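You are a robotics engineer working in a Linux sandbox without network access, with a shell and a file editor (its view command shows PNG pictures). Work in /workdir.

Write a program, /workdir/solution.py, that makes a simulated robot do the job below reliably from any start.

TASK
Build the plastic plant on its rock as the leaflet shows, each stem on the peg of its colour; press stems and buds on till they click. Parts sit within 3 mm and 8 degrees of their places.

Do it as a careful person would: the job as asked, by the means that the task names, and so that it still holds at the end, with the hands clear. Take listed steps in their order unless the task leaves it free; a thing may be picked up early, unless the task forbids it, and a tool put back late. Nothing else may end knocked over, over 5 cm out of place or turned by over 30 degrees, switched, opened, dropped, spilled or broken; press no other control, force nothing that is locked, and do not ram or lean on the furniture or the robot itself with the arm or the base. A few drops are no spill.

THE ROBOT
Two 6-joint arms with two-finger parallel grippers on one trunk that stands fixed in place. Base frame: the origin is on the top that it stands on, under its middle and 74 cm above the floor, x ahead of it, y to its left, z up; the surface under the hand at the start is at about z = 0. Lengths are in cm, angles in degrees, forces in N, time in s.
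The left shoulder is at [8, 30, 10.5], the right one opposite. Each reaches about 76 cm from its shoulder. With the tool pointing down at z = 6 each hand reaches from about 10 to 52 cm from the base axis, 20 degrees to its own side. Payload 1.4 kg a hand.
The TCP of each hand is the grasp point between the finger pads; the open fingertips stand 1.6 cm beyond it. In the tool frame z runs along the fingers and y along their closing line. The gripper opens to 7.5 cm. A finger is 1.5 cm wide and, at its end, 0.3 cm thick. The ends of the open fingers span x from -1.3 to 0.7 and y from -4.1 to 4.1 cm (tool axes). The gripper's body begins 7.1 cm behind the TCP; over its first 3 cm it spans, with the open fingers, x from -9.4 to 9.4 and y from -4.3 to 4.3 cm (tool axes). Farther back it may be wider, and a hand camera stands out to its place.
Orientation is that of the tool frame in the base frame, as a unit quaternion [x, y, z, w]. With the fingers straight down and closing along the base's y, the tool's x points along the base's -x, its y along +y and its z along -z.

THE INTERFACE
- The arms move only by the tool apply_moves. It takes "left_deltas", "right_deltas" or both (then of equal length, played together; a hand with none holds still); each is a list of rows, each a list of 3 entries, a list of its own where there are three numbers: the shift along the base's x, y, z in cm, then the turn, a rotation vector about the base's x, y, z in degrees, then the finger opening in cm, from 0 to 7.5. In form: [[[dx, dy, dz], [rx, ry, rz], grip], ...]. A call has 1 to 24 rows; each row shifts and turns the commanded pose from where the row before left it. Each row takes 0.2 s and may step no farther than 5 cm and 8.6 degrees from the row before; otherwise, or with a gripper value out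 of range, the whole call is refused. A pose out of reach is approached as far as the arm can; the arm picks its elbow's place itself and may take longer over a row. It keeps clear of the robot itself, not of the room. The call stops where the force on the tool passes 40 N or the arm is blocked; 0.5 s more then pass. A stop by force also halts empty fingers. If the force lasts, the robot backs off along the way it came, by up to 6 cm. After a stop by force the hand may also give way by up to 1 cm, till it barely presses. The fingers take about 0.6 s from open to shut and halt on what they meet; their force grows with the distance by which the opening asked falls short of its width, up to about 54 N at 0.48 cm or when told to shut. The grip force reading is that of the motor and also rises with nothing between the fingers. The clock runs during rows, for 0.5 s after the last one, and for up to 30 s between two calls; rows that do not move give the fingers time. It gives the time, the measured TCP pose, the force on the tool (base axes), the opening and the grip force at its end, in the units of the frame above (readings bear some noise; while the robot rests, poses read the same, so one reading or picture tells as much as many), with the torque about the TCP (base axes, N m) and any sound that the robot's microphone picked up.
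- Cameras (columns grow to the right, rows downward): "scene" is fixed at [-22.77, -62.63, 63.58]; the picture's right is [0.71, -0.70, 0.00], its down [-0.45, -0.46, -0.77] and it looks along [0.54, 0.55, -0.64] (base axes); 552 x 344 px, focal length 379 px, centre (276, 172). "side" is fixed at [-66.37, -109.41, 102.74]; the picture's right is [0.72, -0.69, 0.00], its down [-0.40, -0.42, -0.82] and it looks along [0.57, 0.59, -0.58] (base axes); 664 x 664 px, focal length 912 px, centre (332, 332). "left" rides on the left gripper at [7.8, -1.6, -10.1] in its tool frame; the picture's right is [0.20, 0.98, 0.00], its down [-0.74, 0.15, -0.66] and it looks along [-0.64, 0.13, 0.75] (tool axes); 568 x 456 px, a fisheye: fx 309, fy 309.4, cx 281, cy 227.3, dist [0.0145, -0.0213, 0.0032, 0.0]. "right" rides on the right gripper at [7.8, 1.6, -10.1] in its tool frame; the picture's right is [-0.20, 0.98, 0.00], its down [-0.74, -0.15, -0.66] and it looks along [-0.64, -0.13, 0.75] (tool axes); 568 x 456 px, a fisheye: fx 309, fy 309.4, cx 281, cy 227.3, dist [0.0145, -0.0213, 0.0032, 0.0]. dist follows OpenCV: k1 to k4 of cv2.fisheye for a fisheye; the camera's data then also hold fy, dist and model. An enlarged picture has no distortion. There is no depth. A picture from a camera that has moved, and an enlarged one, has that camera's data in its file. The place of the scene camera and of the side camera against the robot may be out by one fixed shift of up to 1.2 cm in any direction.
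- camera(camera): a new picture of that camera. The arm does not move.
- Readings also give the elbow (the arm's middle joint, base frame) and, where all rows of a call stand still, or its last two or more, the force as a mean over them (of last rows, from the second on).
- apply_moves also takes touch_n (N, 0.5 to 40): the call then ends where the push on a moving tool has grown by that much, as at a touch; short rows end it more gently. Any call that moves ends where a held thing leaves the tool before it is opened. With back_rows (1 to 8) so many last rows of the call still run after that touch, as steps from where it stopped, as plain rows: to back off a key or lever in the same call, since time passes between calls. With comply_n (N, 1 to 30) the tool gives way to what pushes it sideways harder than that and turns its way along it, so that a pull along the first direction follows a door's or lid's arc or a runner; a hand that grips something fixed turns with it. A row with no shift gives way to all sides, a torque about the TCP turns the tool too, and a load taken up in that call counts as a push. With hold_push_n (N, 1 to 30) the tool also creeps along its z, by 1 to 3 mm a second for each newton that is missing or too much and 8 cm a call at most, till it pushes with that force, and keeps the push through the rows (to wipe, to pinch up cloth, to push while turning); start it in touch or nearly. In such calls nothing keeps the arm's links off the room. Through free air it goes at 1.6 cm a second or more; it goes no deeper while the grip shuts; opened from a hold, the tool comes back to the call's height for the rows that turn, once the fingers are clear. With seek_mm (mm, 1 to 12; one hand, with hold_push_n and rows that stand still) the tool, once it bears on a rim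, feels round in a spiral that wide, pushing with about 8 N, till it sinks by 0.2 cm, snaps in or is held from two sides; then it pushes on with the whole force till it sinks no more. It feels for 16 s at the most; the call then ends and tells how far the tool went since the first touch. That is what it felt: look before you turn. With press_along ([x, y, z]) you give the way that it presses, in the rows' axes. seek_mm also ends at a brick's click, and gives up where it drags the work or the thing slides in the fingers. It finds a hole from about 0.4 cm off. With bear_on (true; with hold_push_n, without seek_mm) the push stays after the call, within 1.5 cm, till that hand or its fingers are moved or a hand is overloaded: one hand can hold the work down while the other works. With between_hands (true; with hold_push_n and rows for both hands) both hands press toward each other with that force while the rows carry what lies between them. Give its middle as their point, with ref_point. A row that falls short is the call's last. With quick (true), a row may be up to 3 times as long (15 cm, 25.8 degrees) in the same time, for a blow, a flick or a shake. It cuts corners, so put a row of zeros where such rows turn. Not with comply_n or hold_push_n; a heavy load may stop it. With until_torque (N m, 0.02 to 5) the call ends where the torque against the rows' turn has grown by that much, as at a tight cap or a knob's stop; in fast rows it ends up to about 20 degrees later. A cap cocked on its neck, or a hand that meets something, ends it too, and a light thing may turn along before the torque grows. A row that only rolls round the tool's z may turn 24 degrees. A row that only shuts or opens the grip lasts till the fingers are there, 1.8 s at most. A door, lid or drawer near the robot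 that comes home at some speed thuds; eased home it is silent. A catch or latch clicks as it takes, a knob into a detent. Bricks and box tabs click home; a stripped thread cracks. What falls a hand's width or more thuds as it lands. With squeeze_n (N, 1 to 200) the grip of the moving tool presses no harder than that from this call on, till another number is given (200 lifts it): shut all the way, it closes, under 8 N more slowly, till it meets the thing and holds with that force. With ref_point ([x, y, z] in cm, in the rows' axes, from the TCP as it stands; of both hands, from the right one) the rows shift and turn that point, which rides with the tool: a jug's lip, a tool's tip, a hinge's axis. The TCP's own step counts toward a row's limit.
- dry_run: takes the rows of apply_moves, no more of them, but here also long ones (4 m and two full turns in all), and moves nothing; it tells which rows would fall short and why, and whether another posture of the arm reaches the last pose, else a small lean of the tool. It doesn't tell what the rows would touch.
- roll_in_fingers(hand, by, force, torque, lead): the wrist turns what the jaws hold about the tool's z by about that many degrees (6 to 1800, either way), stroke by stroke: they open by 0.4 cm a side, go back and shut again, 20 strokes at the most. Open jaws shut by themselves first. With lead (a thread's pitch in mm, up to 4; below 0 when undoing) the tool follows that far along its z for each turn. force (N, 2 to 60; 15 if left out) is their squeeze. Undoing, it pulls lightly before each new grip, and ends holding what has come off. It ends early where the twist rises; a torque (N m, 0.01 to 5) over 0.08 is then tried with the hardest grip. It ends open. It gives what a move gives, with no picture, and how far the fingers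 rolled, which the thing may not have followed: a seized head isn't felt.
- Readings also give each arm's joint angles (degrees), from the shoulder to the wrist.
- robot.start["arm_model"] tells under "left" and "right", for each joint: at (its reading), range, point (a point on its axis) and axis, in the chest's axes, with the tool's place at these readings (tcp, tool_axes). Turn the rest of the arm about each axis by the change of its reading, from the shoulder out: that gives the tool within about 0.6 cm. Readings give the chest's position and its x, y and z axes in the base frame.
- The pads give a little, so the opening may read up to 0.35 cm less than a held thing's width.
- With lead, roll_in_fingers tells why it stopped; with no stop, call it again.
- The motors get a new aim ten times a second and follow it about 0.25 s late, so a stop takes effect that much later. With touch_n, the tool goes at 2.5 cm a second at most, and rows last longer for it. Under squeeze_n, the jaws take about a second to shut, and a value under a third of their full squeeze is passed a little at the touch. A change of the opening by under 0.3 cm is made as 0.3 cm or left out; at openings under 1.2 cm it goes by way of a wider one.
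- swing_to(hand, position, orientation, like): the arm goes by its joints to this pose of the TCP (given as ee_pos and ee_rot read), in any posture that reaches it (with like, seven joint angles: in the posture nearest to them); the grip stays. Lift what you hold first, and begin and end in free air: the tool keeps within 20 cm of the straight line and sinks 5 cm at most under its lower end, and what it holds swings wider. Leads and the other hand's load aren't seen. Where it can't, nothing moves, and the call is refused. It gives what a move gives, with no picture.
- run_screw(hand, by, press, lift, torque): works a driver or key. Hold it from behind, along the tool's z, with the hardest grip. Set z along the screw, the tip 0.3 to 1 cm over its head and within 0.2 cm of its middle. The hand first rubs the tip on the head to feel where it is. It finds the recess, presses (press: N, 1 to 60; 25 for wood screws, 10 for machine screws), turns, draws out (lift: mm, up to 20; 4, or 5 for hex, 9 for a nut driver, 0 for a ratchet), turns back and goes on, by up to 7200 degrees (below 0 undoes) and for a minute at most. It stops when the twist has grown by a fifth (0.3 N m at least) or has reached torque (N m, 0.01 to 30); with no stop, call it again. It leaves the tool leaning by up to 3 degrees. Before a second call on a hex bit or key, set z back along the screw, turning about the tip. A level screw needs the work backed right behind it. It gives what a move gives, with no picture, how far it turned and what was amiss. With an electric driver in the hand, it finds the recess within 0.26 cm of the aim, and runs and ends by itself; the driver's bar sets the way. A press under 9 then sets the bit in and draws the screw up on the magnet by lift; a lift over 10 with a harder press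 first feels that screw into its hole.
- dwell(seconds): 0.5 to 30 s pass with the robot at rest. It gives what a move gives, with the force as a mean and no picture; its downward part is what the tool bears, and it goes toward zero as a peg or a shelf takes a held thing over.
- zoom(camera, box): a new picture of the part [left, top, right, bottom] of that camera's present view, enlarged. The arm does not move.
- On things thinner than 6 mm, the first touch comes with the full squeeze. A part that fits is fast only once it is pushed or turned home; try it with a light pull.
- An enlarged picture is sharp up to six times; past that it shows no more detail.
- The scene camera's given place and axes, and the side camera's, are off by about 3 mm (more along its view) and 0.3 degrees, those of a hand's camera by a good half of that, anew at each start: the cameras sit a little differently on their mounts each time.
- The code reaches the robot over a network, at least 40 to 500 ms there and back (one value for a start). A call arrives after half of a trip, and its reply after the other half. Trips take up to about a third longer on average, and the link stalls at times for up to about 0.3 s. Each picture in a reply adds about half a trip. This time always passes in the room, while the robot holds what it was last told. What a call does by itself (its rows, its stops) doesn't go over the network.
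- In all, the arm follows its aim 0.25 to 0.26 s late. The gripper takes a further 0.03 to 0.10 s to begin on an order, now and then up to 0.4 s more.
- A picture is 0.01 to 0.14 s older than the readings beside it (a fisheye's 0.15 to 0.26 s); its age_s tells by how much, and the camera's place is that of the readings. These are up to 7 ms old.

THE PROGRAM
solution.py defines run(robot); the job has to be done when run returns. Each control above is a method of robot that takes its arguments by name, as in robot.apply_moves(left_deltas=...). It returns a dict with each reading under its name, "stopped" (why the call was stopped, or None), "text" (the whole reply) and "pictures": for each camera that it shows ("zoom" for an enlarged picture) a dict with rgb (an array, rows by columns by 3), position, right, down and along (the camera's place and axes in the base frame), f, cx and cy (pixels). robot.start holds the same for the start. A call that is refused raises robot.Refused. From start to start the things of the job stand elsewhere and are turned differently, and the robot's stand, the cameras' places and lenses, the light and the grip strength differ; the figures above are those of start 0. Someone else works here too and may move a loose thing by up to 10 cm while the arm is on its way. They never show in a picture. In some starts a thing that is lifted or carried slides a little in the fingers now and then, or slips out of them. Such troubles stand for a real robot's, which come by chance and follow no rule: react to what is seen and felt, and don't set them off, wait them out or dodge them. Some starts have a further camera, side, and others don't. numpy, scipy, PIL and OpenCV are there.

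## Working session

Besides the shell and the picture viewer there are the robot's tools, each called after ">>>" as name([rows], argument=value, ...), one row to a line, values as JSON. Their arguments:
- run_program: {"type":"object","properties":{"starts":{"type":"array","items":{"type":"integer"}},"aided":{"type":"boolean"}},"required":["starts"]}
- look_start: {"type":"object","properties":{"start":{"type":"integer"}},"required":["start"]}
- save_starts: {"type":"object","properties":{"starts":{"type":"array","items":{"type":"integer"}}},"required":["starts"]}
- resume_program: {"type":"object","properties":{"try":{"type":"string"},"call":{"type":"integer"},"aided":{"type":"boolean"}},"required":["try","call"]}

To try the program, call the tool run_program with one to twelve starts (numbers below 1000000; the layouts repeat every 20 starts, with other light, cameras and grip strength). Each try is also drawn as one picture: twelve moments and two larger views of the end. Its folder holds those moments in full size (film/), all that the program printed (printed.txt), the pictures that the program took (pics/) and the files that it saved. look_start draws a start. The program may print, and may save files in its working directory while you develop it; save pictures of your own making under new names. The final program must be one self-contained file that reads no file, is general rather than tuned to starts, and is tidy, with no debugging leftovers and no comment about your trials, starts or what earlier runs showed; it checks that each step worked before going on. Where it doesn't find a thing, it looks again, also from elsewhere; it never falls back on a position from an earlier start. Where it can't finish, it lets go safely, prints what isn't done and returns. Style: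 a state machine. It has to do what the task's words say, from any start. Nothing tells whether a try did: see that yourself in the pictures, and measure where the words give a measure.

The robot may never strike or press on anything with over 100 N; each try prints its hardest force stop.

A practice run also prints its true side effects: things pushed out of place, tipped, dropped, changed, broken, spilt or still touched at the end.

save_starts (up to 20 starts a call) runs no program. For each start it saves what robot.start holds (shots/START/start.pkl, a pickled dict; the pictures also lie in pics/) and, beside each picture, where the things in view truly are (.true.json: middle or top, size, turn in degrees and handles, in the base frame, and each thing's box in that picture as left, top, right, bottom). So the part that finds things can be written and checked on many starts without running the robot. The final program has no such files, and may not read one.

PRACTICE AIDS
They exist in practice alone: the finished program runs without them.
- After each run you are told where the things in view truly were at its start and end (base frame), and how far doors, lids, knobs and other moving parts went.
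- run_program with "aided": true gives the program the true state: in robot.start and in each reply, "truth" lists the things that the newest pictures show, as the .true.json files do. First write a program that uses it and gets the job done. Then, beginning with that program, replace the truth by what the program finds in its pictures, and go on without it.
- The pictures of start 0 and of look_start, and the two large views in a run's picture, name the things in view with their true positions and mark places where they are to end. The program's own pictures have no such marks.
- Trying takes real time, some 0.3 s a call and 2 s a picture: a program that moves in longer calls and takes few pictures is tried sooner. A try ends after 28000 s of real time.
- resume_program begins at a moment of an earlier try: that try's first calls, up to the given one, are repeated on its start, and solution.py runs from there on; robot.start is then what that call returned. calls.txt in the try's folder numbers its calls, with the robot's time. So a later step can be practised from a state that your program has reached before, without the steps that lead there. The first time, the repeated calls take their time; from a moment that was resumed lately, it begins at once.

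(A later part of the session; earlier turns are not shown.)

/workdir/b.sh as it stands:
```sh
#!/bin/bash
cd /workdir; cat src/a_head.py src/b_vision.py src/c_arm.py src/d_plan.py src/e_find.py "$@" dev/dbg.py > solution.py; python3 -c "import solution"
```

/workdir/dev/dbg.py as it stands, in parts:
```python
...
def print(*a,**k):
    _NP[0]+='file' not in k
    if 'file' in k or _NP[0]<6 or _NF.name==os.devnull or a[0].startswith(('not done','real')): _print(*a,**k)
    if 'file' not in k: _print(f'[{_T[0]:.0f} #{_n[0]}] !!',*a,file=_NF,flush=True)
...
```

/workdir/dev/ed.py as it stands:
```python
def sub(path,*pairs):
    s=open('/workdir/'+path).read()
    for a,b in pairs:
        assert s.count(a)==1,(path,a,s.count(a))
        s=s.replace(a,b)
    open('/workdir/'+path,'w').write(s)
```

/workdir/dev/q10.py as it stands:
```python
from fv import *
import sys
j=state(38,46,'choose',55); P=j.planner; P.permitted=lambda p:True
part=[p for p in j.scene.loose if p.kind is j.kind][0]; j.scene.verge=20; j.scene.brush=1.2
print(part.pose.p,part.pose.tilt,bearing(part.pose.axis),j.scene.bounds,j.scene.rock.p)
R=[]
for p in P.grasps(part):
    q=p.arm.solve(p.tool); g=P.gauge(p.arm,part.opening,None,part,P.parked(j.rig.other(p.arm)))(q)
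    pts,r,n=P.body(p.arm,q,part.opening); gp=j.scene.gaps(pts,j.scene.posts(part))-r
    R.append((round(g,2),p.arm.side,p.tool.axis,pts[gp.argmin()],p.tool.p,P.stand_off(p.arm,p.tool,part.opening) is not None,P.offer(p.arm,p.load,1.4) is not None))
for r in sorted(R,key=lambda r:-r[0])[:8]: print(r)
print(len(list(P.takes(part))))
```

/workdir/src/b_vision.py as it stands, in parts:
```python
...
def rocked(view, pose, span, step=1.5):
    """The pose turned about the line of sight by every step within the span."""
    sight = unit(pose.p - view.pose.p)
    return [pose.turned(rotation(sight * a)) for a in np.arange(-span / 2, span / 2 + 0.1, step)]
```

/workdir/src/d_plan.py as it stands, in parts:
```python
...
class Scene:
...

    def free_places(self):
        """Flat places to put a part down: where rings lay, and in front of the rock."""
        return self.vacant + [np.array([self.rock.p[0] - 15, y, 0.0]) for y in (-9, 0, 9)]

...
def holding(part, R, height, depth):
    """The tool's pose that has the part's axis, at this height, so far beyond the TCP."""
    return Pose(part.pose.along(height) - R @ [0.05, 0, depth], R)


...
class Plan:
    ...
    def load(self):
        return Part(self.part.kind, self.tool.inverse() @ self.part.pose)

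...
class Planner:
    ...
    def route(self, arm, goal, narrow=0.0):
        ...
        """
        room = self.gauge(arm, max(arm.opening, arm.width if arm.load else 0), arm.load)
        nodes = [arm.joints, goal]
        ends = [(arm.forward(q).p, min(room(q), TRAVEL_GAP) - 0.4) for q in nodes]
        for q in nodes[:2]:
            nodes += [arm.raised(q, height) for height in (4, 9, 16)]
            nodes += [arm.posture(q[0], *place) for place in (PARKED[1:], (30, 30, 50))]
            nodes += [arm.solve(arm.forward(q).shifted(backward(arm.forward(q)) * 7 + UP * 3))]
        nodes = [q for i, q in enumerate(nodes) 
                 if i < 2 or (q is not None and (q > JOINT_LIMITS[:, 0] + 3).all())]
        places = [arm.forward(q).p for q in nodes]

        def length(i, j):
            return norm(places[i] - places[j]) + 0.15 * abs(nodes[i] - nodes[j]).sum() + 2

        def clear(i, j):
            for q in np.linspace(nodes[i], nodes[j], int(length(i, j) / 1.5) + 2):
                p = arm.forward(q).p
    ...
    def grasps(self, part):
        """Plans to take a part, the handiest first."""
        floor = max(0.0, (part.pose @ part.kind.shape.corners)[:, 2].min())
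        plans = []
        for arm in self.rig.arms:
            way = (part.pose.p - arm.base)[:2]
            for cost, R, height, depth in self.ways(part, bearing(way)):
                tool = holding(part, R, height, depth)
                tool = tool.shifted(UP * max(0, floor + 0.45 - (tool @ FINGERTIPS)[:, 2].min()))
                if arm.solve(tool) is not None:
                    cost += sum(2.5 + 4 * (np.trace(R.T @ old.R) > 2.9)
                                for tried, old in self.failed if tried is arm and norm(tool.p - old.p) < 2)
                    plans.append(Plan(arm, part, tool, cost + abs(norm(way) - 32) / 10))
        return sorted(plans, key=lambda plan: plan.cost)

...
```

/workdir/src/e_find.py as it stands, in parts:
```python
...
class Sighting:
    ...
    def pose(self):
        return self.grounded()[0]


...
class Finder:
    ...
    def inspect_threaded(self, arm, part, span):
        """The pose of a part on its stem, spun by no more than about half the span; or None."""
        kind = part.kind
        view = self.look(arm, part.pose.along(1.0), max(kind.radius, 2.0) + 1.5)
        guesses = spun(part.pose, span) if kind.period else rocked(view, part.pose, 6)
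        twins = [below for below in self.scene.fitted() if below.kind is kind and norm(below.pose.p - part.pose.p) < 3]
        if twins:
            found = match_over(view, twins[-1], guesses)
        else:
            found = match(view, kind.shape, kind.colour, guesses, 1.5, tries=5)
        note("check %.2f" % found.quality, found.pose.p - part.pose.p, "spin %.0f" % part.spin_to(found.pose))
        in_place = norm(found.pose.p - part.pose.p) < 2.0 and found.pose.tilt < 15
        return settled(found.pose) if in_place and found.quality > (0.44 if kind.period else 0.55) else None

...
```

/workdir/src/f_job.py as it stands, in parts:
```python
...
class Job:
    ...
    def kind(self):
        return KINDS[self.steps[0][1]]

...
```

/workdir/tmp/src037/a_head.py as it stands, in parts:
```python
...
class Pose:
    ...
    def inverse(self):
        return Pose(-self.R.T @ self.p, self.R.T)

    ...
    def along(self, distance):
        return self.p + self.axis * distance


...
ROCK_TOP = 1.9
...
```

```bash
cd /workdir; cat src/b_vision.py src/c_arm.py
```

```text
# --------------------------------------------------------------------------------------------
# Pictures

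def sample(image, pixels):
    """Bilinear look-up; zero outside the picture."""
    flat = pixels.reshape(-1, 2).astype(np.float32)
    padded = np.concatenate([flat, np.zeros((-len(flat) % 1024, 2), np.float32)])
    values = cv2.remap(image, padded.reshape(-1, 1024, 2), None, cv2.INTER_LINEAR)
    depth = image.shape[2:]
    return values.reshape((-1,) + depth)[:len(flat)].reshape(pixels.shape[:-1] + depth)


def ramp(value, low, high):
    return np.clip((value - low) / (high - low), 0, 1)


def blur(image, sigma):
    return cv2.GaussianBlur(image, (0, 0), sigma)


class Lens:
    """A camera's place and projection."""

    def __init__(self, picture, pose):
        self.pose = pose
        self.f = np.array([picture["f"], picture.get("fy", picture["f"])], float)
        self.centre = np.array([picture["cx"], picture["cy"]], float)
        self.bend = picture["dist"] if picture.get("model") == "fisheye" else None
        self.size = np.array(picture["rgb"].shape[1::-1])

    def stretch(self, angle):
        return 1 + sum(k * angle ** (2 * i + 2) for i, k in enumerate(self.bend))

    def project(self, points):
        local = (np.asarray(points, float) - self.pose.p) @ self.pose.R
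        if self.bend is None:
            return self.centre + self.f * local[..., :2] / np.maximum(local[..., 2:], 0.5)
        angle = np.arctan2(norm(local[..., :2], axis=-1, keepdims=True), local[..., 2:])
        return self.centre + self.f * unit(local[..., :2]) * angle * self.stretch(np.minimum(angle, 1.3))

    def ray(self, pixels):
        flat = (np.asarray(pixels, float) - self.centre) / self.f
        if self.bend is None:
            return unit(np.concatenate([flat, np.ones_like(flat[..., :1])], -1) @ self.pose.R.T)
        radius = angle = norm(flat, axis=-1, keepdims=True)
        for _ in range(5):
            angle = radius / self.stretch(angle)
        return np.concatenate([unit(flat) * np.sin(angle), np.cos(angle)], -1) @ self.pose.R.T

    def scale(self, point):
        """Pixels per cm at this point."""
        across = unit(np.cross(point - self.pose.p, self.pose.R[:, 1]))
        return norm(self.project(point + 0.1 * across) - self.project(point)) / 0.1

    def shows(self, pixels, margin=4):
        return ((pixels > margin) & (pixels < self.size - 1 - margin)).all(-1)


def picture_pose(picture):
    return Pose(picture["position"], np.array([picture[k] for k in ("right", "down", "along")]).T)


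class View(Lens):
    """A picture with its camera, and the colours and edges in it."""

    def __init__(self, picture, pose, cast=1.0):
        super().__init__(picture, pose)
        smooth = blur((picture["rgb"] / cast).astype(np.float32), 0.8)
        self.hsv = cv2.cvtColor(smooth / 255, cv2.COLOR_RGB2HSV)
        self.log = np.log(smooth + 25)
        self.grain = max(0.04, 3.5 * np.median(norm(self.log[:, 2:] - self.log[:, :-2], axis=-1)))
        self.tints = {}
        self.covered = np.zeros(self.size[::-1], np.uint8)
        if self.bend is not None:
            self.covered[:] = 255
            cv2.circle(self.covered, tuple(int(c) for c in self.centre), int(0.97 * self.f[0]), 0, -1)

    def tint(self, colour):
        """How much each pixel looks like a part of this colour, from 0 to 1."""
        if colour not in self.tints:
            hue, saturation, value = cv2.split(self.hsv)
            if colour == "black":
                like = ramp(value, 0.38, 0.24) * ramp(saturation * value, 0.09, 0.05)
            elif colour == "white":
                dim = np.clip(np.median(value) / 2, 0.14, 0.25)
                like = ramp(value, dim, 1.6 * dim) * ramp(saturation, 0.27, 0.17)
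            else:
                middle, width = HUES[colour]
                least = 0.2 if colour in ("green", "teal", "purple") else 0.33
                like = (ramp(abs(wrap(hue - middle)), width + 3, width - 3)
                        * ramp(saturation, least, least + 0.2) * ramp(value, 0.03, 0.08))
            self.tints[colour] = like.astype(np.float32)
        return self.tints[colour]

    def border(self, colour, pixels, normals):
        """How much each place looks like the border of a part, the normal pointing out of it."""
        outward = sample(self.log, pixels + 1.2 * normals) - sample(self.log, pixels - 1.2 * normals)
        step = norm(outward, axis=-1)
        edge = step ** 2 / (step ** 2 + self.grain ** 2) * (0.6 + 0.4 * ramp(step, 0, 0.6))
        tint = self.tint(colour)
        inside, outside = sample(tint, pixels - 2 * normals), sample(tint, pixels + 2 * normals)
        if colour == "white":
            return edge * (0.1 + 0.9 * inside)
        if colour == "black":
            return edge * (0.05 + 0.95 * inside) * (0.25 + 0.75 * ramp(outward.mean(-1), 0, 0.06))
        return edge * (0.05 * (1 - outside) + 0.95 * inside * (1 - 0.9 * outside))

    def silhouette(self, shape, pose):
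        """The filled silhouette, and the corner numbers that each edge of a piece runs between."""
        pixels = self.project(pose @ shape.corners).astype(np.float32)
        mask = np.zeros(self.size[::-1], np.uint8)
        edges = []
        for first, end in zip(shape.starts, shape.starts[1:]):
            hull = cv2.convexHull(pixels[first:end], returnPoints=False)[:, 0] + first
            cv2.fillConvexPoly(mask, np.round(pixels[hull] * 16).astype(np.int32), 255, 8, 4)
            edges.append(np.c_[hull, np.roll(hull, -1)])
        return mask, np.concatenate(edges), pixels

    def cast_on(self, shape, pose):
        """The camera's colour cast, as it shows on a grey thing."""
        inside = cv2.erode(self.silhouette(shape, pose)[0], np.ones((11, 11))) > 0
        grey = np.exp(self.log[inside]) - 25
        return np.median(grey / grey.mean(1, keepdims=True), 0)

    def cover(self, shape, pose):
        """Marks the part of the picture that this shape hides from later fits."""
        self.covered |= cv2.dilate(self.silhouette(shape, pose)[0], np.ones((7, 7)))

    def bares(self, points):
        """The share of these points that lies in the picture and is not hidden."""
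        pixels = self.project(points)
        return (self.shows(pixels) & (sample(self.covered, pixels) < 100)).mean()

    def outline(self, shape, pose, hidden=None, spacing=3.0):
        """Points on the visible outline (in the shape's frame) and their normals in the picture."""
        mask, edges, pixels = self.silhouette(shape, pose)
        runs = pixels[edges[:, 1]] - pixels[edges[:, 0]]
        lengths = norm(runs, axis=1)
        ends = np.cumsum(lengths)
        marks = np.arange(spacing / 2, ends[-1], max(spacing, ends[-1] / 1500))
        which = np.searchsorted(ends, marks)
        share = ((ends[which] - marks) / lengths[which])[:, None]
        points = shape.corners[edges[which, 0]] * share + shape.corners[edges[which, 1]] * (1 - share)
        normals = unit(runs[which] @ [[0, -1], [1, 0]])
        pixels = self.project(pose @ points)
        free = self.shows(pixels) & (sample(mask, pixels + 2 * normals) < 100)
        free &= sample(self.covered, pixels) < 100
        if hidden is not None:
            free &= sample(self.silhouette(hidden, pose)[0], pixels) < 100
        return points[free], normals[free]


@dataclass
class Match:
    pose: Pose
    quality: float  # share of the outline that the picture bears out


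def shortlist(view, shape, colour, guesses, reach, hidden, count):
    """Slides each guess over the picture; returns the poses where the outline fits best."""
    scale = view.scale(guesses[0].p)
    cell = max(1.0, 0.07 * scale)
    gx, gy = cv2.Sobel(view.log, -1, 1, 0) / 4, cv2.Sobel(view.log, -1, 0, 1) / 4
    xx, yy, xy = (gx * gx).sum(-1), (gy * gy).sum(-1), (gx * gy).sum(-1)
    tint = view.tint(colour)
    weight = cv2.dilate(tint, np.ones((5, 5))) / (xx + yy + view.grain ** 2)
    contrast = 0.5 if colour == "white" else 3.0
    features = np.dstack([(xx - yy) * weight, 2 * xy * weight,
                          cv2.Sobel(tint, -1, 1, 0) * contrast / 4, cv2.Sobel(tint, -1, 0, 1) * contrast / 4])
    features = blur(cv2.resize(features.astype(np.float32), None, fx=1 / cell, fy=1 / cell,
                               interpolation=cv2.INTER_AREA), 1.0)
    span = int(reach * scale / cell) + 1
    padded = cv2.copyMakeBorder(features, span, span + 2, span, span + 2, cv2.BORDER_CONSTANT)
    shifts = np.stack(np.meshgrid(*[np.arange(-span, span + 1)] * 2), -1)
    nearness = 1 - 0.25 * (norm(shifts, axis=-1) / span) ** 2
    found = []
    for guess in guesses:
        points, normals = view.outline(shape, guess, hidden)
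        if len(points) < 8:
            continue
        cells = np.round((view.project(guess @ points) + 0.5) / cell - 0.5).astype(int)
        (left, top), (width, height) = cells.min(0), np.ptp(cells, axis=0) + 1
        nx, ny = normals.T
        template = np.zeros((height, width, 4), np.float32)
        np.add.at(template, (cells[:, 1] - top, cells[:, 0] - left),
                  np.c_[nx * nx - ny * ny, 2 * nx * ny, -nx, -ny] / len(points))
        window = padded[top:top + height + 2 * span, left:left + width + 2 * span]
        score = cv2.matchTemplate(window, template, cv2.TM_CCORR) * nearness
        for _ in range(2):
            _, best, _, spot = cv2.minMaxLoc(score)
            cv2.circle(score, spot, 4, 0, -1)
            middle = guess @ points.mean(0)
            moved = view.ray(view.project(middle) + shifts[spot[1], spot[0]] * cell)
            found.append((best, guess.shifted(view.pose.p + moved * norm(middle - view.pose.p) - middle)))
    return [pose for _, pose in sorted(found, key=lambda entry: -entry[0])[:count]]


def refine(view, shape, colour, guess, spread, hidden):
    """Pulls the outline onto the borders near it. spread: the guess's doubt in cm and degrees."""
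    stiffness = np.diag(np.repeat(spread, 3) ** -2.0)
    pose, moved, quality = guess, np.zeros(6), 0.0
    for sigma in np.geomspace(max(1.5, 0.09 * view.scale(guess.p)), 1.2, 4):
        points, normals = view.outline(shape, pose, hidden)
        if len(points) < 8:
            return Match(guess, 0.0)
        probes = np.linspace(-2.5 * sigma, 2.5 * sigma, int(4 * sigma) + 7)
        window = np.exp(-0.5 * (probes / sigma) ** 2) * (probes[1] - probes[0])
        for _ in range(5):
            world = pose @ points
            pixels = view.project(world)
            pull = np.stack([((view.project(world + 0.01 * e) - pixels) * normals).sum(1) / 0.01
                             for e in np.eye(3)], 1)
            jacobian = np.c_[pull, np.radians(np.cross(world - pose.p, pull))]
            evidence = view.border(colour, pixels[:, None] + probes[:, None] * normals[:, None],
                                   normals[:, None])
            votes = evidence ** 2 * window
            total = votes.sum(1) + 1e-9
            weights = total / (total + 0.15) / (2 * sigma) ** 2
            step = 1.3 * np.linalg.solve(jacobian.T * weights @ jacobian + stiffness,
                                         jacobian.T * weights @ (votes @ probes / total) - stiffness @ moved)
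            moved += step
            pose = pose.turned(rotation(step[3:])).shifted(step[:3])
        quality = ramp(evidence[:, abs(probes) < 1.6].max(1), 0.08, 0.4).mean()
    return Match(pose, float(quality))


def match(view, shape, colour, guesses, reach, spread=(0.7, 3.0), hidden=None, tries=3):
    """The best fit of a shape within reach (cm across the view) of any of the guessed poses."""
    matches = [refine(view, shape, colour, pose, spread, hidden)
               for pose in shortlist(view, shape, colour, guesses, reach, hidden, tries)]
    return max(matches, key=lambda m: m.quality, default=Match(guesses[0], 0.0))


def spun(pose, span, step=4.0):
    """The pose turned about its own axis by every step within the span."""
    return [pose.turned(rotation(pose.axis * a)) for a in np.arange(-span / 2, span / 2 + 0.1, step)]


def tipped(pose, span, step):
    """The pose leant to every side by every step up to the span."""
    angles = np.arange(-span, span + 0.1, step)
    return [pose.turned(rotation(pose.R @ [a, b, 0])) for a in angles for b in angles if np.hypot(a, b) < span + step / 2]


def rocked(view, pose, span, step=1.5):
    """The pose turned about the line of sight by every step within the span."""
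    sight = unit(pose.p - view.pose.p)
    return [pose.turned(rotation(sight * a)) for a in np.arange(-span / 2, span / 2 + 0.1, step)]


# --------------------------------------------------------------------------------------------
# The arms

SHOULDER, ELBOW, WRIST_PITCH, WRIST_YAW, WRIST_ROLL = 1, 2, 3, 4, 5
JOINT_LIMITS = np.array([[-148, 173], [-88, 118], [2, 175], [-88, 88], [2, 178], [-118, 118]], float)
DEAD_BAND = np.array([0.45, 0.12, 1.05, 0.95, 0.78, 0.8])  # by this a moving joint trails its aim
LOAD_BAND = np.array([0.0162, 0.0125, 0.0118, 0.0066])     # the shoulder by more, per cm that
                                                           # elbow, wrist, hand and TCP stand out
JOINT_STIFFNESS = np.radians([80, 80, 80, 10, 10, 10])     # N m per degree
SHAKE = np.r_[np.linspace(4, 1.4, 8) * np.resize([1, -1], 8), 0]  # in dead bands
UPPER_ARM, FOREARM, WRIST_LINK = 26.4, np.array([24.5, 0, 6.0]), 7.4
WRIST_TO_TCP = np.array([4.4, 0, 16.63])
FLANGE = turn(1, 90)


class Trouble(Exception):
    """A step did not go as it should."""


class NoWay(Trouble):
    """A pose cannot be reached; nothing has moved."""


class Arm:
    """Kinematics and state of one arm. joints = motor readings + learned zero offsets."""

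    def __init__(self, side, reading):
        self.side = side
        self.sign = 1 if side == "right" else -1
        self.base = np.array(reading["chest position"]) + [6.0, -30.0 * self.sign, 0.0]
        self.offsets = np.zeros(6)
        self.slack = np.full(6, 0.15)  # where a shaken joint comes to rest, from its aim
        self.read(reading)
        self.aim = self.motors.copy()
        self.opening = min(7.5, self.width)
        self.load = None  # the part that it holds, in the tool's frame
        self.picture = reading["pictures"][side]
        self.mount = self.tool.inverse() @ picture_pose(self.picture)
        self.cast = View(self.picture, self.mount).cast_on(fingers(self.width), Pose(np.zeros(3)))

    def read(self, reading):
        tool = Pose(reading[self.side + "_ee_pos"],
                    Rotation.from_quat(reading[self.side + "_ee_rot"]).as_matrix())
        self.motors = self.inverse(tool)[0]
        self.angles = list(reading[self.side + "_joint angles"])
        self.width = reading[self.side + "_gripper_width"]
        self.force = np.array(reading.get(self.side + "_mean force", reading[self.side + "_force"]))

    @property
    def joints(self):
        return self.motors + self.offsets

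    @property
    def tool(self):
        return self.forward(self.joints)

    def chain(self, q):
        """The tool's pose, and a point on each joint's axis with that axis."""
        plane = turn(2, self.sign * q[0])
        shoulder = self.base + plane @ [2.0, 0, 0]
        elbow = shoulder + plane @ turn(1, q[1]) @ [0, 0, UPPER_ARM]
        wrist = elbow + plane @ turn(1, q[1] + q[2] - 90) @ FOREARM
        link = plane @ turn(1, q[1] + q[2] + q[3] - 90)
        hand = wrist + link[:, 0] * WRIST_LINK
        yawed = link @ turn(2, self.sign * (90 - q[4]))
        R = yawed @ turn(0, self.sign * q[5]) @ FLANGE
        axes = [self.sign * UP, *[plane[:, 1]] * 3, -self.sign * link[:, 2], self.sign * yawed[:, 0]]
        return (Pose(hand + R @ WRIST_TO_TCP, R),
                np.array([self.base, shoulder, elbow, wrist, hand, hand]), np.array(axes))

    def forward(self, q):
        return self.chain(q)[0]

    def jacobian(self, q, point=None):
        """Shift of a point that rides with the tool, and the tool's turn, per degree of each joint."""
        tool, places, axes = self.chain(q)
        return np.r_[np.radians(np.cross(axes, (tool.p if point is None else point) - places)).T, axes.T]

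    def inverse(self, tool):
        """Joint angles for a pose of the tool, and the cosine of the elbow's bend."""
        hand = tool.p - tool.R @ WRIST_TO_TCP - self.base
        heading = bearing(hand)
        R = turn(2, -heading) @ tool.R @ FLANGE.T
        pitch = bearing([R[0, 0], -R[2, 0]])
        R = turn(1, -pitch) @ R
        yaw = bearing(R[:, 0])
        roll = bearing((turn(2, -yaw) @ R)[1:, 1])
        out = norm(hand[:2]) - 2.0 - WRIST_LINK * np.cos(np.radians(pitch))
        rise = hand[2] + WRIST_LINK * np.sin(np.radians(pitch))
        fore = norm(FOREARM)
        cosine = (out ** 2 + rise ** 2 - UPPER_ARM ** 2 - fore ** 2) / (2 * UPPER_ARM * fore)
        bend = np.arccos(np.clip(cosine, -1, 1))
        shoulder = bearing([rise, out]) - bearing([UPPER_ARM + fore * np.cos(bend), fore * np.sin(bend)])
        elbow = np.degrees(bend) + bearing(FOREARM[::2])
        return np.array([self.sign * heading, shoulder, elbow, pitch - shoulder - elbow + 90,
                         90 - self.sign * yaw, self.sign * roll]), cosine

    def solve(self, tool, margin=3.0):
        """Joint angles for a pose of the tool; None where it is out of reach."""
        q, cosine = self.inverse(tool)
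        motors = q - self.offsets
        within = (motors > JOINT_LIMITS[:, 0] + margin) & (motors < JOINT_LIMITS[:, 1] - margin)
        return q if abs(cosine) < 0.97 - 0.007 * margin and within.all() else None

    def posture(self, heading, distance, height, pitch):
        """Joint angles with the TCP so far from the arm's base, the heading counted inward."""
        heading *= self.sign
        place = self.base * [1, 1, 0] + turn(2, heading) @ [distance, 0, height]
        q = self.inverse(Pose(place, leaning(heading, pitch)))[0]
        return np.clip(q, *(JOINT_LIMITS + [3, -3]).T + self.offsets)

    def overlooking(self, point):
        """Joint angles at which the camera looks down on a point."""
        way = (point - self.base)[:2]
        return self.posture(self.sign * bearing(way), np.clip(norm(way) - 14, 16, 36), 22, 15)

    def raised(self, q, height, point=None):
        """The joint angles at which the shoulder alone has lifted the tool by about this much."""
        return q + np.eye(6)[SHOULDER] * height / self.jacobian(q, point)[2, SHOULDER]

    def split(self, point, shift):
        """Splits a shift of a point on the tool: turns of wrist pitch, wrist yaw and shoulder,
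        and the shift that each of them makes."""
        columns = self.jacobian(self.joints, point)[:3, [WRIST_PITCH, WRIST_YAW, SHOULDER]]
        turns = np.linalg.solve(columns, shift)
        return turns, (columns * turns).T

    def lens(self):
        return Lens(self.picture, self.tool @ self.mount)

    def dead_band(self, q):
        tool, places, axes = self.chain(q)
        levers = (np.r_[places[2:5], [tool.p]] - places[SHOULDER]) @ np.cross(axes[SHOULDER], UP)
        return DEAD_BAND + np.eye(6)[SHOULDER] * abs(LOAD_BAND @ levers)

    def aims_along(self, waypoints, stride):
        """Motor aims, row by row, that lead through these joint angles in spite of the friction.

        The last aim lies in the middle of the dead bands, where the joints do not creep.
        """
        here, lead, aims = self.motors, np.zeros(6), []
        for q in waypoints:
            goal = q - self.offsets
            way = goal - here
            lead = np.clip(lead + way / 0.15, -1, 1)
            rows = int(max(norm(self.forward(goal).p - self.forward(here).p) / stride,
                           abs(way).sum() / 7.0)) + 1
            aims += [q + lead * self.dead_band(q) for q in np.linspace(here, goal, rows + 1)[1:]]
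            here = goal
        return aims + [aims[-1]] * 3 + [here]

    def in_steps(self, aims):
        """The same aims with others put in wherever a row would be too long."""
        steps, last = [], self.aim
        for aim in aims:
            a, b = self.forward(last), self.forward(aim)
            count = int(max(norm(b.p - a.p) / 4.5, norm(rotation_vector(b.R @ a.R.T)) / 8.0)) + 1
            steps += [last + (aim - last) * k / count for k in range(1, count + 1)]
            last = aim
        return steps

    def rows_for(self, aims):
        """Rows for apply_moves that lead from the present aim through these."""
        poses = [self.forward(aim) for aim in [self.aim] + aims]
        return [[(b.p - a.p).tolist(), rotation_vector(b.R @ a.R.T).tolist(), self.opening]
                for a, b in zip(poses, poses[1:])]


class Rig:
    """The robot: both arms and their cameras."""

    def __init__(self, robot):
        self.robot = robot
        self.arms = [Arm(side, robot.start) for side in ("left", "right")]
        self.clicked = False

    def other(self, arm):
        return self.arms[arm is self.arms[0]]

    def listen(self, reply):
        self.clicked |= "snap" in reply["text"] or "click" in reply["text"]
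        return reply

    def take_in(self, arm, reply, aim):
        """Notes the readings after a move to this aim."""
        self.listen(reply)
        for each in self.arms:
            each.read(reply)
        arm.aim = arm.motors.copy() if reply["stopped"] else aim
        if reply["stopped"]:
            raise Trouble("the arm was stopped: " + str(reply["stopped"]))

    def send(self, arm, aims, rest=0, **options):
        """Plays rows of motor aims, then rests for some rows."""
        aims = arm.in_steps(aims)
        aims += [aims[-1]] * rest
        for first in range(0, len(aims), 24):
            chunk = aims[first:first + 24]
            reply = self.robot.apply_moves(**options, **{arm.side + "_deltas": arm.rows_for(chunk)})
            self.take_in(arm, reply, chunk[-1])
            if "out of reach" in reply["text"]:
                self.settle(arm)
                raise Trouble("the %s arm fell short of its aim" % arm.side)

    def settle(self, arm):
        """Commands the very pose that the arm has, since rows that fall short shift all later ones."""
        pose = arm.forward(arm.motors)
        self.take_in(arm, self.robot.swing_to(
            hand=arm.side, position=pose.p.tolist(), like=arm.angles,
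            orientation=Rotation.from_matrix(pose.R).as_quat().tolist()), arm.motors.copy())

    def permits(self, arm, path):
        """Whether the robot lets the arm pass these three sets of joint angles so near its own body."""
        stops = [arm.aim] + [q - arm.offsets for q in path]
        aims = [aim for a, b in zip(stops, stops[1:]) for aim in np.linspace(a, b, 9)[1:]]
        return "body" not in self.robot.dry_run(**{arm.side + "_deltas": arm.rows_for(aims)})["text"]

    def move(self, arm, path):
        """Moves through these joint angles."""
        self.send(arm, arm.aims_along(path, 3.0))

    def glide(self, arm, goal, stride=1.0):
        """Moves the tool along a straight line."""
        start = arm.tool
        spin = rotation_vector(goal.R @ start.R.T)
        count = int(max(norm(goal.p - start.p) / stride, norm(spin) / 4)) + 1
        path = [arm.solve(start.turned(rotation(spin * t)).shifted((goal.p - start.p) * t), 0.0)
                for t in np.arange(1, count + 1) / count]
        if any(q is None for q in path):
            raise NoWay("the pose is out of reach")
        self.move(arm, path)

    def steer(self, arm, point, goal, tolerance):
        """Turns the wrist till the shoulder alone would bring a point of the tool to the goal.

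        A shake that dies away keeps the joints from sticking.
        """
        for _ in range(6):
            here = arm.tool @ point
            turns, shifts = arm.split(here, goal - here)
            moving = np.zeros(6, bool)
            moving[[WRIST_PITCH, WRIST_YAW]] = norm(shifts[:2], axis=1) > tolerance
            if not moving.any():
                return
            aim = arm.aim.copy()
            aim[moving] = (arm.motors - arm.slack)[moving] + turns[:2][moving[[WRIST_PITCH, WRIST_YAW]]]
            self.send(arm, [aim + moving * DEAD_BAND * share for share in SHAKE])
            arm.slack += 0.4 * moving * (np.clip(arm.motors - aim, -1, 1) - arm.slack)

    def nod(self, arm, height, point):
        """Raises a point of the tool by the shoulder alone; the other joints keep their aims."""
        aims = arm.aims_along([arm.raised(arm.joints, height, arm.tool @ point)], 0.4)
        self.send(arm, [np.where(np.arange(6) == SHOULDER, aim, arm.aim) for aim in aims])

    def lower(self, arm, point, goal, short):
        """Brings a point of the tool down toward the goal by the shoulder alone, to end so far over it."""
        here = arm.tool @ point
        drop = arm.split(here, goal - here)[1][2, 2] + short
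        if drop < -0.08:
            self.nod(arm, drop, point)

    def descend(self, arm, goal, point, height, tolerance, short=0.0):
        """Comes down on a pose from this height, so that friction throws the tool off the least."""
        q = arm.solve(goal, 0.0)
        if q is None:
            raise NoWay("the pose is out of reach")
        self.glide(arm, arm.forward(arm.raised(q, height)))
        self.steer(arm, point, goal @ point, tolerance)
        self.lower(arm, point, goal @ point, short)

    def straddle(self, arm, goal, short=0.0):
        """Lowers the open fingers round a part, without sweeping sideways into it."""
        drift = arm.jacobian(arm.solve(goal, -20.0))[:3, SHOULDER]
        if abs(drift @ goal.R[:, 1]) < 0.3 * abs(drift[2]):
            self.descend(arm, goal, np.zeros(3), 2.2, 0.15, short)
        else:
            self.glide(arm, goal.shifted(UP * 2.2))
            self.glide(arm, goal.shifted(UP * short), 0.4)

    def press(self, arm, start, point, force, wiggle, twist):
        """Pushes a point of the tool down with this force, keeping the tool as at start.

        wiggle: how far the wrist circles meanwhile, to free a part that is wedged.
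        twist: whether that may turn the part to and fro.
        """
        goal = start.shifted(UP * min(0.0, arm.tool.p[2] - start.p[2]))
        q, ahead = arm.solve(goal, 0.0), arm.solve(goal.shifted(-UP), 0.0)
        if q is None or ahead is None:
            raise NoWay("the pose is out of reach")
        torques = -np.degrees(arm.jacobian(q, goal @ point)[2]) * force / 100
        lead = np.clip((ahead - q) / 0.5, -1, 1) * arm.dead_band(q) * 0.7
        aim = q - arm.offsets + lead + torques / JOINT_STIFFNESS
        spins = arm.jacobian(q)[5]
        roll = 1.0 if twist else -spins[WRIST_YAW] / spins[WRIST_ROLL]
        circle = [aim + wiggle * np.r_[0, 0, 0, np.cos(a), np.sin(a), roll * np.sin(a)]
                  for a in np.arange(8) * np.pi / 4] if wiggle else []
        self.send(arm, [aim, *circle, aim], rest=2)

    def relax(self, arm):
        """Takes off whatever force the arm exerts."""
        self.send(arm, [(arm.aim + arm.motors) / 2, arm.motors], rest=1)
        self.send(arm, [arm.motors])

    def grip(self, arm, opening, squeeze=200):
        arm.opening = float(opening)
        self.send(arm, [arm.aim], rest=3, squeeze_n=squeeze)

    def look(self, arm, point=None, radius=None):
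        """A picture from the hand's camera; enlarged to this radius round a point, if given."""
        if point is None:
            picture = self.listen(self.robot.camera(camera=arm.side))["pictures"][arm.side]
        else:
            lens = arm.lens()
            half = np.clip(radius * lens.scale(point), 38, lens.size.min() / 2 - 1)
            middle = np.clip(lens.project(point), half, lens.size - half)
            box = [int(v) for v in np.r_[middle - half, middle + half]]
            picture = self.listen(self.robot.zoom(camera=arm.side, box=box))["pictures"]["zoom"]
        return View(picture, arm.tool @ arm.mount, arm.cast)
```

```bash
cd /workdir; cat dev/ed.py; cat > dev/e19.py <<'EOF'
from ed import sub
sub('src/d_plan.py',
('''    def free_places(self):''','''    def floor(self, point):
        """The height of the rock's shoulder or of the table, whichever is under a point."""
        x, y, _ = self.rock.inverse() @ point
        return (ROCK_TOP - 0.3) * (np.hypot(max(0, abs(x) - 7), y) < 4)

    def free_places(self):'''),
('''        floor = max(0.0, (part.pose @ part.kind.shape.corners)[:, 2].min())
        plans = []
''','''        lowest = (part.pose @ part.kind.shape.corners)[:, 2].min()
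        plans = []
'''),
('''                tool = holding(part, R, height, depth)
''','''                tool = holding(part, R, height, depth)
                floor = max(lowest, self.scene.floor(part.pose.along(height)))
'''),
('''for i, q in enumerate(nodes) \n''','''for i, q in enumerate(nodes)\n'''))
sub('src/e_find.py',
('''else rocked(view, part.pose, 6)
        twins''','''else rocked(view, part.pose, 24, 2.0)
        twins'''))
EOF
cd dev; python3 e19.py; cd ..; ./b.sh src/f_job.py; cd dev; python3 q10.py; python3 -c "
import json;print(json.load(open('/workdir/shots/0/pics/000_scene.true.json')))" 2>/dev/null | cut -c1-600; ls ../shots | head; ls ../shots/0
```

```text
def sub(path,*pairs):
    s=open('/workdir/'+path).read()
    for a,b in pairs:
        assert s.count(a)==1,(path,a,s.count(a))
        s=s.replace(a,b)
    open('/workdir/'+path,'w').write(s)
[34.49 29.71  2.16] 97.71860883902151 39.46793908058799 (np.float64(50.22112368929688), np.float64(-12.239773098883475), np.float64(54.10515622727784)) [33.43 21.99  1.95]
(np.float64(0.75), 'left', array([-0.13, -0.11, -0.99]), array([34.65, 31.78,  2.05]), array([35.37, 30.43,  3.74]), True, True)
(np.float64(0.75), 'left', array([-0.26, -0.21, -0.94]), array([34.57, 31.72,  2.05]), array([35.52, 30.56,  3.77]), True, True)
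(np.float64(0.75), 'left', array([ 0.03,  0.03, -1.  ]), array([33.72, 31.02,  2.05]), array([35.18, 30.28,  3.7 ]), True, True)
(np.float64(0.75), 'left', array([ 0.23,  0.19, -0.95]), array([33.82, 31.1 ,  2.05]), array([34.94, 30.08,  3.81]), True, True)
(np.float64(0.75), 'left', array([ 0.41,  0.34, -0.85]), array([33.96, 31.21,  2.05]), array([34.71, 29.89,  3.8 ]), True, True)
5
{'time_s': 0.0, 'things': [{'name': 'cast rock base', 'centre': [33.0, -8.0, 1.4], 'size': [21.3, 8.8, 2.8], 'yaw': -90.0, 'tilt': 0, 'foot_top_z': [0.0, 2.8], 'box': [250, 146, 318, 188]}, {'name': 'broad green leaf ring', 'centre': [45.0, 8.8, 1.3], 'size': [6.2, 5.4, 1.8], 'yaw': 90.0, 'tilt': 0, 'foot_top_z': [0.4, 2.2], 'box': [261, 119, 280, 129]}, {'name': 'feathery teal leaf ring', 'centre': [45.0, 16.7, 1.3], 'size': [5.8, 5.4, 1.8], 'yaw': 113.0, 'tilt': 0, 'foot_top_z': [0.4, 2.2], 'box': [245, 110, 262, 119]}, {'name': 'feathery teal leaf ring', 'centre': [36.0, 16.7, 1.3], 'size':
0
1
10
11
12
13
14
15
16
17
pics
start.pkl
```

```bash
cd /workdir; cat dev/dbg.py dev/t_drop.py dev/resume.txt dev/fake.py
```

```text
# ---------------- development only ----------------
import pickle, os, time
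np.set_printoptions(precision=2,suppress=True,linewidth=200)
LOG=[]; VIEWS=[]; _n=[0]
def _draw(view,shape,pose,hidden,col):
    pts,_=view.outline(shape,pose,hidden,2.0)
    if len(pts):
        u=np.round(view.project(pose@pts)).astype(int); view.dbg[u[:,1],u[:,0]]=col
_vinit=View.__init__
def _vi(self,picture,pose,cast=1.0):
    _vinit(self,picture,pose,cast)
    if np.isscalar(cast): return
    self.dbg=picture['rgb'].copy(); _n[0]+=1; self.n=_n[0]
    self.meta={k:(v if k!='rgb' else v.shape) for k,v in picture.items()}; self.meta['cast']=cast
    VIEWS.append(dict(n=self.n,meta=self.meta,cam=(pose.p,pose.R)))
    os.makedirs('v',exist_ok=True); cv2.imwrite(f'v/raw_{self.n:03d}.png',picture['rgb'][...,::-1])
View.__init__=_vi
_match=match
def match(view,shape,colour,guesses,reach,spread=(0.7,3.0),hidden=None,tries=3):
    m=_match(view,shape,colour,guesses,reach,spread,hidden,tries)
    _draw(view,shape,m.pose,hidden,(255,0,255) if colour not in('purple','pink','red') else (0,255,0))
    view.k=getattr(view,'k',0)+1
    if view.k<8: cv2.putText(view.dbg,f'{view.n} {colour} {m.quality:.2f}',(3,16*view.k),0,.55,(255,255,0),1)
    cv2.imwrite(f'v/fit_{view.n:03d}.jpg',view.dbg[...,::-1],[1,92])
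    P=lambda p:(p.p,p.R)
    LOG.append(dict(n=view.n,meta=view.meta,cam=P(view.pose),colour=colour,pieces=shape.pieces if len(shape.pieces)<5 else None,guesses=[P(g) for g in guesses],reach=reach,spread=spread,hidden=hidden.pieces if hidden else None,pose=P(m.pose),q=m.quality))
    return m
_send=Rig.send
MOVES=[]; REP=[]
def _s(self,a,aims,rest=0,**o):
    b=(a.aim.copy(),a.motors.copy())
    try: _send(self,a,aims,rest,**o)
    finally: MOVES.append(dict(side=a.side,aim0=b[0],m0=b[1],aims=np.array(aims),aim=a.aim.copy(),m=a.motors.copy(),force=a.force.copy(),width=a.width,n=_n[0]))
_settle=Rig.settle
def _st(self,a):
    if abs(a.motors-a.aim).max()>1.2: note('astray',a.side,a.motors-a.aim)
    _settle(self,a)
Rig.settle=_st
Rig.send=_s
_T=[0]; _NF=open(os.devnull,'w')
def note(*a): print(f'[{_T[0]:.0f} #{_n[0]}]',*a,file=_NF,flush=True)
import io
STATES=[]; _CALLS=[0]
_SHARED={**{'K'+k:v for k,v in KINDS.items()},**{'D'+k:v for k,v in DISCS.items()}}; _IDS={id(v):k for k,v in _SHARED.items()}
class _P(pickle.Pickler):
    def persistent_id(s,o):
        if id(o) in _IDS: return _IDS[id(o)]
        if type(o).__name__=='W': return 'robot'
        if isinstance(o,np.ndarray) and o.dtype==np.uint8 and o.ndim==3: return 'img%d,%d'%o.shape[:2]
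    def reducer_override(s,o):
        if isinstance(o,type) and globals().get(o.__name__) is o and o.__module__==__name__: return eval,('__import__("builtins")._CLS["%s"]'%o.__name__,)
        return NotImplemented
def load_state(blob,robot=None):
    import builtins; builtins._CLS=globals()
    class U(pickle.Unpickler):
        def persistent_load(s,k): return robot if k=='robot' else np.zeros((*eval(k[3:]),3),np.uint8) if k[:3]=='img' else _SHARED[k]
    j=U(io.BytesIO(blob)).load()
    if not hasattr(j.planner,'failed'): j.planner.failed=[]
    j.planner.failed=[f for f in j.planner.failed if isinstance(f,tuple)]
    if not hasattr(j.finder,'traces'): j.finder.traces={}; j.finder.fruitless=0
    if not hasattr(j,'regrips'): j.regrips=0; j.flaws=[]
    if not hasattr(j.scene,'brush'): j.scene.brush=0
    for a in j.rig.arms:
        if not hasattr(a,'cast'): a.cast=np.ones(3)
        if not hasattr(a,'load'): a.load=j.__dict__.get('load') if j.plan and j.plan.arm is a else None
    return j
def _trace(name):
    f=getattr(Job,name)
    def g(self):
        note(name.upper(),*(self.steps[0] if self.steps and name in('approach',) else ()),*((self.arm.side,self.plan.part.pose.p,'pitch %.0f'%np.degrees(np.arcsin(-(swing(self.plan.part.pose.axis,UP)@self.plan.tool.R)[2,0])),'spot' if self.plan.spot else '') if name=='approach' else ()))
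        if name in('choose','carry','survey','release','recover','press','grasp','hold_out','take_over'):
            b=io.BytesIO(); _P(b).dump(self); STATES.append((_CALLS[0],name,_n[0],b.getvalue())); note('call',_CALLS[0]) if name=='choose' else 0
        return f(self)
    setattr(Job,name,g)
if 'Job' in globals():
    for _s_ in State:
        if _s_.name!='DONE': _trace(_s_.name.lower())
_print=print; _NP=[0]
def print(*a,**k):
    _NP[0]+='file' not in k
    if 'file' in k or _NP[0]<6 or _NF.name==os.devnull or a[0].startswith(('not done','real')): _print(*a,**k)
    if 'file' not in k: _print(f'[{_T[0]:.0f} #{_n[0]}] !!',*a,file=_NF,flush=True)
_SKIP=('left_','right_','chest','t:')
def _wrap_robot(robot):
    am=robot.apply_moves
    def f(**kw):
        r=am(**kw); _T[0]=r['t']; REP.append({k:v for k,v in r.items() if k not in('pictures','text')}); ex=[l for l in r['text'].split('\n') if not(l.startswith(_SKIP) or 'joints allow' in l) and l.strip()]
        if ex or r['stopped']: note('   >>',r['stopped'],ex)
        return r
    class W:
        def __getattr__(s,k):
            _CALLS[0]+=k in('apply_moves','camera','zoom','swing_to','dry_run')
            return f if k=='apply_moves' else getattr(robot,k)
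    return W()
_run=run
def run(robot):
    global _NF
    t=time.time(); _NF=open('log.txt','w')
    try:
        if robot.start.get('t',0)>1 or 'right_ee_pos' not in robot.start:
            def when(b):
                d,call=b.split('\n')[0].split(); return abs(float(open(f'/workdir/runs/{d}/calls.txt').read().split('\n')[int(call)-1].split()[1])-robot.start['t'])
            head,*code=min(open('/workdir/dev/resume.txt').read().split('---\n'),key=when).split('\n'); d,call=head.split(); _CALLS[0]=int(call); print('resume',head)
            c,name,_n[0],blob=[s for s in pickle.load(open(f'/workdir/runs/{d}/states.pkl','rb')) if s[0]==int(call)][-1]
            j=load_state(blob,_wrap_robot(robot)); env=dict(globals(),j=j,state=State[name.upper()])
            for a in j.rig.arms:
                if (a.cast==1).all():
                    pic=dict(a.picture); pic['rgb']=cv2.imread(f'/workdir/shots/x') if 0 else cv2.imread(f'/workdir/runs/{d}/pics/000_{a.side}.png')[...,::-1].copy(); a.cast=View(pic,a.mount).cast_on(fingers(7.49),Pose(np.zeros(3)))
            exec('\n'.join(code),env); j.run(env['state'])
        else: _run(_wrap_robot(robot))
    finally:
        pickle.dump(STATES,open('states.pkl','wb'))
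        pickle.dump(REP,open('rep.pkl','wb')); pickle.dump(LOG,open('fits.pkl','wb')); pickle.dump(MOVES,open('moves.pkl','wb')); pickle.dump(VIEWS,open('views.pkl','wb')); print('real time',round(time.time()-t),'cpu',round(time.process_time()))

_rng=np.random.default_rng(int(time.time()*1000)%100000); _D=dict(n=None,left=None,job=None); P_DROP=0.4
_choose=Job.choose
def _ch(self):
    if _D['n']!=len(self.steps):
        _D.update(n=len(self.steps),job=self,left=int(_rng.integers(6,95)) if _rng.random()<P_DROP else None)
    return _choose(self)
Job.choose=_ch
_send2=Rig.send
def _sd(self,arm,aims,rest=0,**o):
    j=_D['job']
    if arm.load is None or _D['left'] is None or j.scene.threaded or o or len(aims)<4: return _send2(self,arm,aims,rest,**o)
    aims=arm.in_steps(aims)
    if len(aims)<=_D['left']:
        _D['left']-=len(aims); return _send2(self,arm,aims,rest)
    k=max(1,_D['left']); _D['left']=None
    if k>20: _send2(self,arm,aims[:k-12]); aims=aims[k-12:]; k=12
    aims=(aims+[aims[-1]]*3)[:k+3]; aims+=[aims[-1]]
    rows=arm.rows_for(aims)
    for r in rows[k:]: r[2]=min(7.5,arm.width+2.2)
    self.take_in(arm,self.robot.apply_moves(**{arm.side+'_deltas':rows}),aims[-1])
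    note('!! DROP',arm.load.kind.colour,(arm.tool@arm.load.pose.p).round(0))
    _send2(self,arm,[arm.aim],rest=4)
    raise Trouble('injected slip')
Rig.send=_sd
037_start46 133
j.steps=j.steps[:1]
---
037_start55 114
j.steps=j.steps[:1]
# offline planner check on the true layouts
import sys,pickle,json,glob,time,numpy as np
sys.path.insert(0,'/workdir')
import solution as S
from solution import *
np.set_printoptions(precision=1,suppress=True,linewidth=200)
def truth(s):
    T={}
    for f in glob.glob(f'/workdir/shots/{s%20}/**/*.true.json',recursive=True):
        for t in json.load(open(f))['things']: T[(t['name'],round(t['centre'][0]),round(t['centre'][1]))]=t
    return list(T.values())
def colour(t): return next((c for c in KINDS if c in t['name']),'rock')
def layout(s,rng):
    sc=Scene(); T=truth(s); ry=[t for t in T if colour(t)=='rock'][0]['centre'][1]
    sc.rock=Pose([33,ry,ROCK_TOP],turn(2,-90))
    for t in T:
        c=colour(t)
        if c in('green','teal','red','yellow'): sc.loose.append(Part(KINDS[c],Pose([*t['centre'][:2],max(0,t['foot_top_z'][0])],turn(2,t['yaw']))))
    for c,y in(('brown',-16.7),('white',-24.7),('black',-32.7)): sc.loose.append(Part(KINDS[c],Pose([46,ry+y,.4])))
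    for c,y in(('purple',-21.5),('pink',-28.5),('orange',-34.3)):
        g=resting(KINDS[c],np.array([40,ry+y,0.])); sc.loose.append(Part(KINDS[c],g[0] if rng.random()<.3 else g[rng.integers(1,49)]))
    P=np.array([p.middle for p in sc.loose]); sc.bounds=(P[:,0].max()+3.5,P[:,1].min(),P[:,1].max())
    return sc
class Fake(Rig):
    def settle(self,a): pass
    def permits(self,a,p): return True
    def move(self,a,p): a.motors=p[-1].copy(); a.width=a.opening; self.legs.append(len(p))
if __name__=='__main__':
  for s in map(int,sys.argv[1:]):
    class R: start=pickle.load(open(f'/workdir/shots/{s%20}/start.pkl','rb'))
    rig=Fake(R); rig.legs=[]; sc=layout(s,np.random.default_rng(s)); P=Planner(rig,sc); t0=time.time(); out=[]
    for a in rig.arms: P.park(a)
    for a in rig.arms:
        for lo in LOOKOUTS:
            q=a.posture(*lo)
            if a.solve(a.forward(q),1.0) is None or P.route(a,q) is None: out.append(f'!lookout {a.side[0]}{lo}')
    for stem,c in STEPS:
      for rep in range(2):
        parts=[p for p in sc.loose if p.kind.colour==c]
        if not parts: out.append('NOPART '+c); sc.built[stem].append(KINDS[c]); break
        try: pl=P.plan(parts,stem)
        except Trouble: pl=None
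        if not pl: out.append(f'NOPLAN {c}{[p.pose.p for p in parts]}'); sc.built[stem].append(KINDS[c]); break
        a=pl.arm; eye=rig.other(a); k=pl.part.kind; load=Part(k,pl.tool.inverse()@pl.part.pose)
        try:
            a.opening=k.opening; P.go(a,P.stand_off(a,pl.tool,k.opening)); sc.loose.remove(pl.part); a.opening=a.width=k.grip_width; a.load=load
            a.motors=a.solve(pl.tool.shifted(UP*3))
            if k.period and pl.part.pose.p[2]>.2: sc.vacant.append(pl.part.pose.p)
            if pl.spot:
                P.go(a,a.solve((pl.spot@load.pose.inverse()).shifted(UP*3))); a.load=None; sc.loose.append(Part(k,pl.spot)); out.append(f'shift[{c} {a.side[0]} {pl.part.pose.p[:2]}->{pl.spot.p[:2]}]'); P.park(a); continue
            q,w=P.placing(a,load,stem) or P.placing(a,load,stem,spare=-.3); eye.opening=7.5; h=P.hinders(a,w,stem); h and (P.park(a),out.append("H")); P.go(eye,w); P.go(a,a.raised(q,1.5)); a.load=None
            th=np.degrees(np.arcsin(-a.forward(q).R[2,0])); ask=wrap(bearing(a.forward(q).R[:,1])-90-bearing(a.forward(q).p-a.base))
            out.append(f'{"" if P.spare else "!"}{c[:2]}{a.side[0].upper()}{th:.0f}/{ask:.0f}d{norm(eye.lens().pose.p-sc.spike(stem)[0].p):.0f}s{90-angle_between(eye.lens().pose.p-sc.spike(stem)[0].p,UP):.0f}')
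            a.motors=a.solve(a.forward(q).shifted(-UP*2.5)); sc.built[stem].append(k); a.opening=a.width=k.opening
            so=P.stand_off(a,a.tool,k.opening); a.motors=so; P.park(a); P.park(eye)
        except Trouble as e: pickle.dump((rig,sc,P,a,load,pl,stem),open('/workdir/tmp/fail.pkl','wb')) if 0 else print('FAIL',a.side,a.tool.p,pl.part.pose.p,pl.tool.p,pl.tool.R[:,2],eye.tool.p,e); out.append(f"TROUBLE {c} line {e.__traceback__.tb_lineno} {e.__traceback__.tb_next.tb_frame.f_code.co_name}"); [setattr(x,'motors',x.posture(*PARKED)) for x in rig.arms]
        break
    print(s,round(time.time()-t0),'s legs',np.bincount(rig.legs),*out)
```

>>> resume_program(try="037_start46", call=133)

```text
start 46: the program ran to its end; ended at 422 s after 110 calls; force stops 0; side effects: none; picture: runs/040_start46/film.png
truly, at the start (base frame, cm): cast rock base middle [33.0, 22.0, 1.4], turned -90.0 degrees; broad green leaf ring middle [45.0, 38.8, 1.3], turned 90.0 degrees; feathery teal leaf ring middle [45.0, 46.7, 1.3], turned 113.0 degrees; feathery teal leaf ring middle [36.0, 46.7, 1.3], turned 136.0 degrees; red leaf ring middle [33.7, -2.7, 1.3], turned 159.0 degrees; small yellow leaf ring middle [33.8, -10.7, 1.3], turned -178.0 degrees; broad green leaf ring middle [36.0, 54.6, 1.3], turned 101.0 degrees; broad green leaf ring middle [36.0, 38.8, 1.3], turned 124.0 degrees; feathery teal leaf ring middle [27.0, 54.6, 1.3], turned 147.0 degrees; feathery teal leaf ring middle [27.0, 46.7, 1.3], turned 170.0 degrees; red leaf ring middle [9.8, -12.0, 0.9], turned 20.0 degrees; small yellow leaf ring middle [33.8, 5.3, 1.3], turned -144.0 degrees; broad green leaf ring middle [27.0, 38.8, 1.3], turned 112.0 degrees; red leaf ring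 middle [26.6, 5.4, 1.3], turned 135.0 degrees; small yellow leaf ring middle [26.7, -2.7, 1.3], turned 158.0 degrees; black plant stem middle [46.0, -10.7, 6.3], turned -90.0 degrees
truly, at the end (base frame, cm): cast rock base middle [33.0, 22.0, 1.4], turned -90.0 degrees; broad green leaf ring middle [45.0, 38.8, 1.3], turned 90.0 degrees; feathery teal leaf ring middle [45.0, 46.7, 1.3], turned 113.0 degrees; feathery teal leaf ring middle [36.0, 46.7, 1.3], turned 136.0 degrees; red leaf ring middle [33.6, -2.8, 1.3], turned 159.0 degrees; small yellow leaf ring middle [33.7, -10.8, 1.3], turned -178.0 degrees; broad green leaf ring middle [36.0, 54.6, 1.3], turned 101.0 degrees; broad green leaf ring middle [36.0, 38.8, 1.3], turned 124.0 degrees; feathery teal leaf ring middle [27.0, 54.6, 1.3], turned 147.0 degrees; feathery teal leaf ring middle [27.0, 46.7, 1.3], turned 170.0 degrees; red leaf ring middle [9.8, -12.0, 0.9], turned 20.0 degrees; small yellow leaf ring middle [33.8, 5.2, 1.3], turned -145.0 degrees; broad green leaf ring middle [27.0, 38.8, 1.3], turned 112.0 degrees; red leaf ring middle [26.6, 5.3, 1.3], turned 134.0 degrees; small yellow leaf ring middle [26.6, -2.8, 1.3], turned 157.0 degrees; black plant stem middle [33.0, 29.0, 7.7], turned 157.0 degrees
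resume 037_start46 133
real time 234 cpu 10
```

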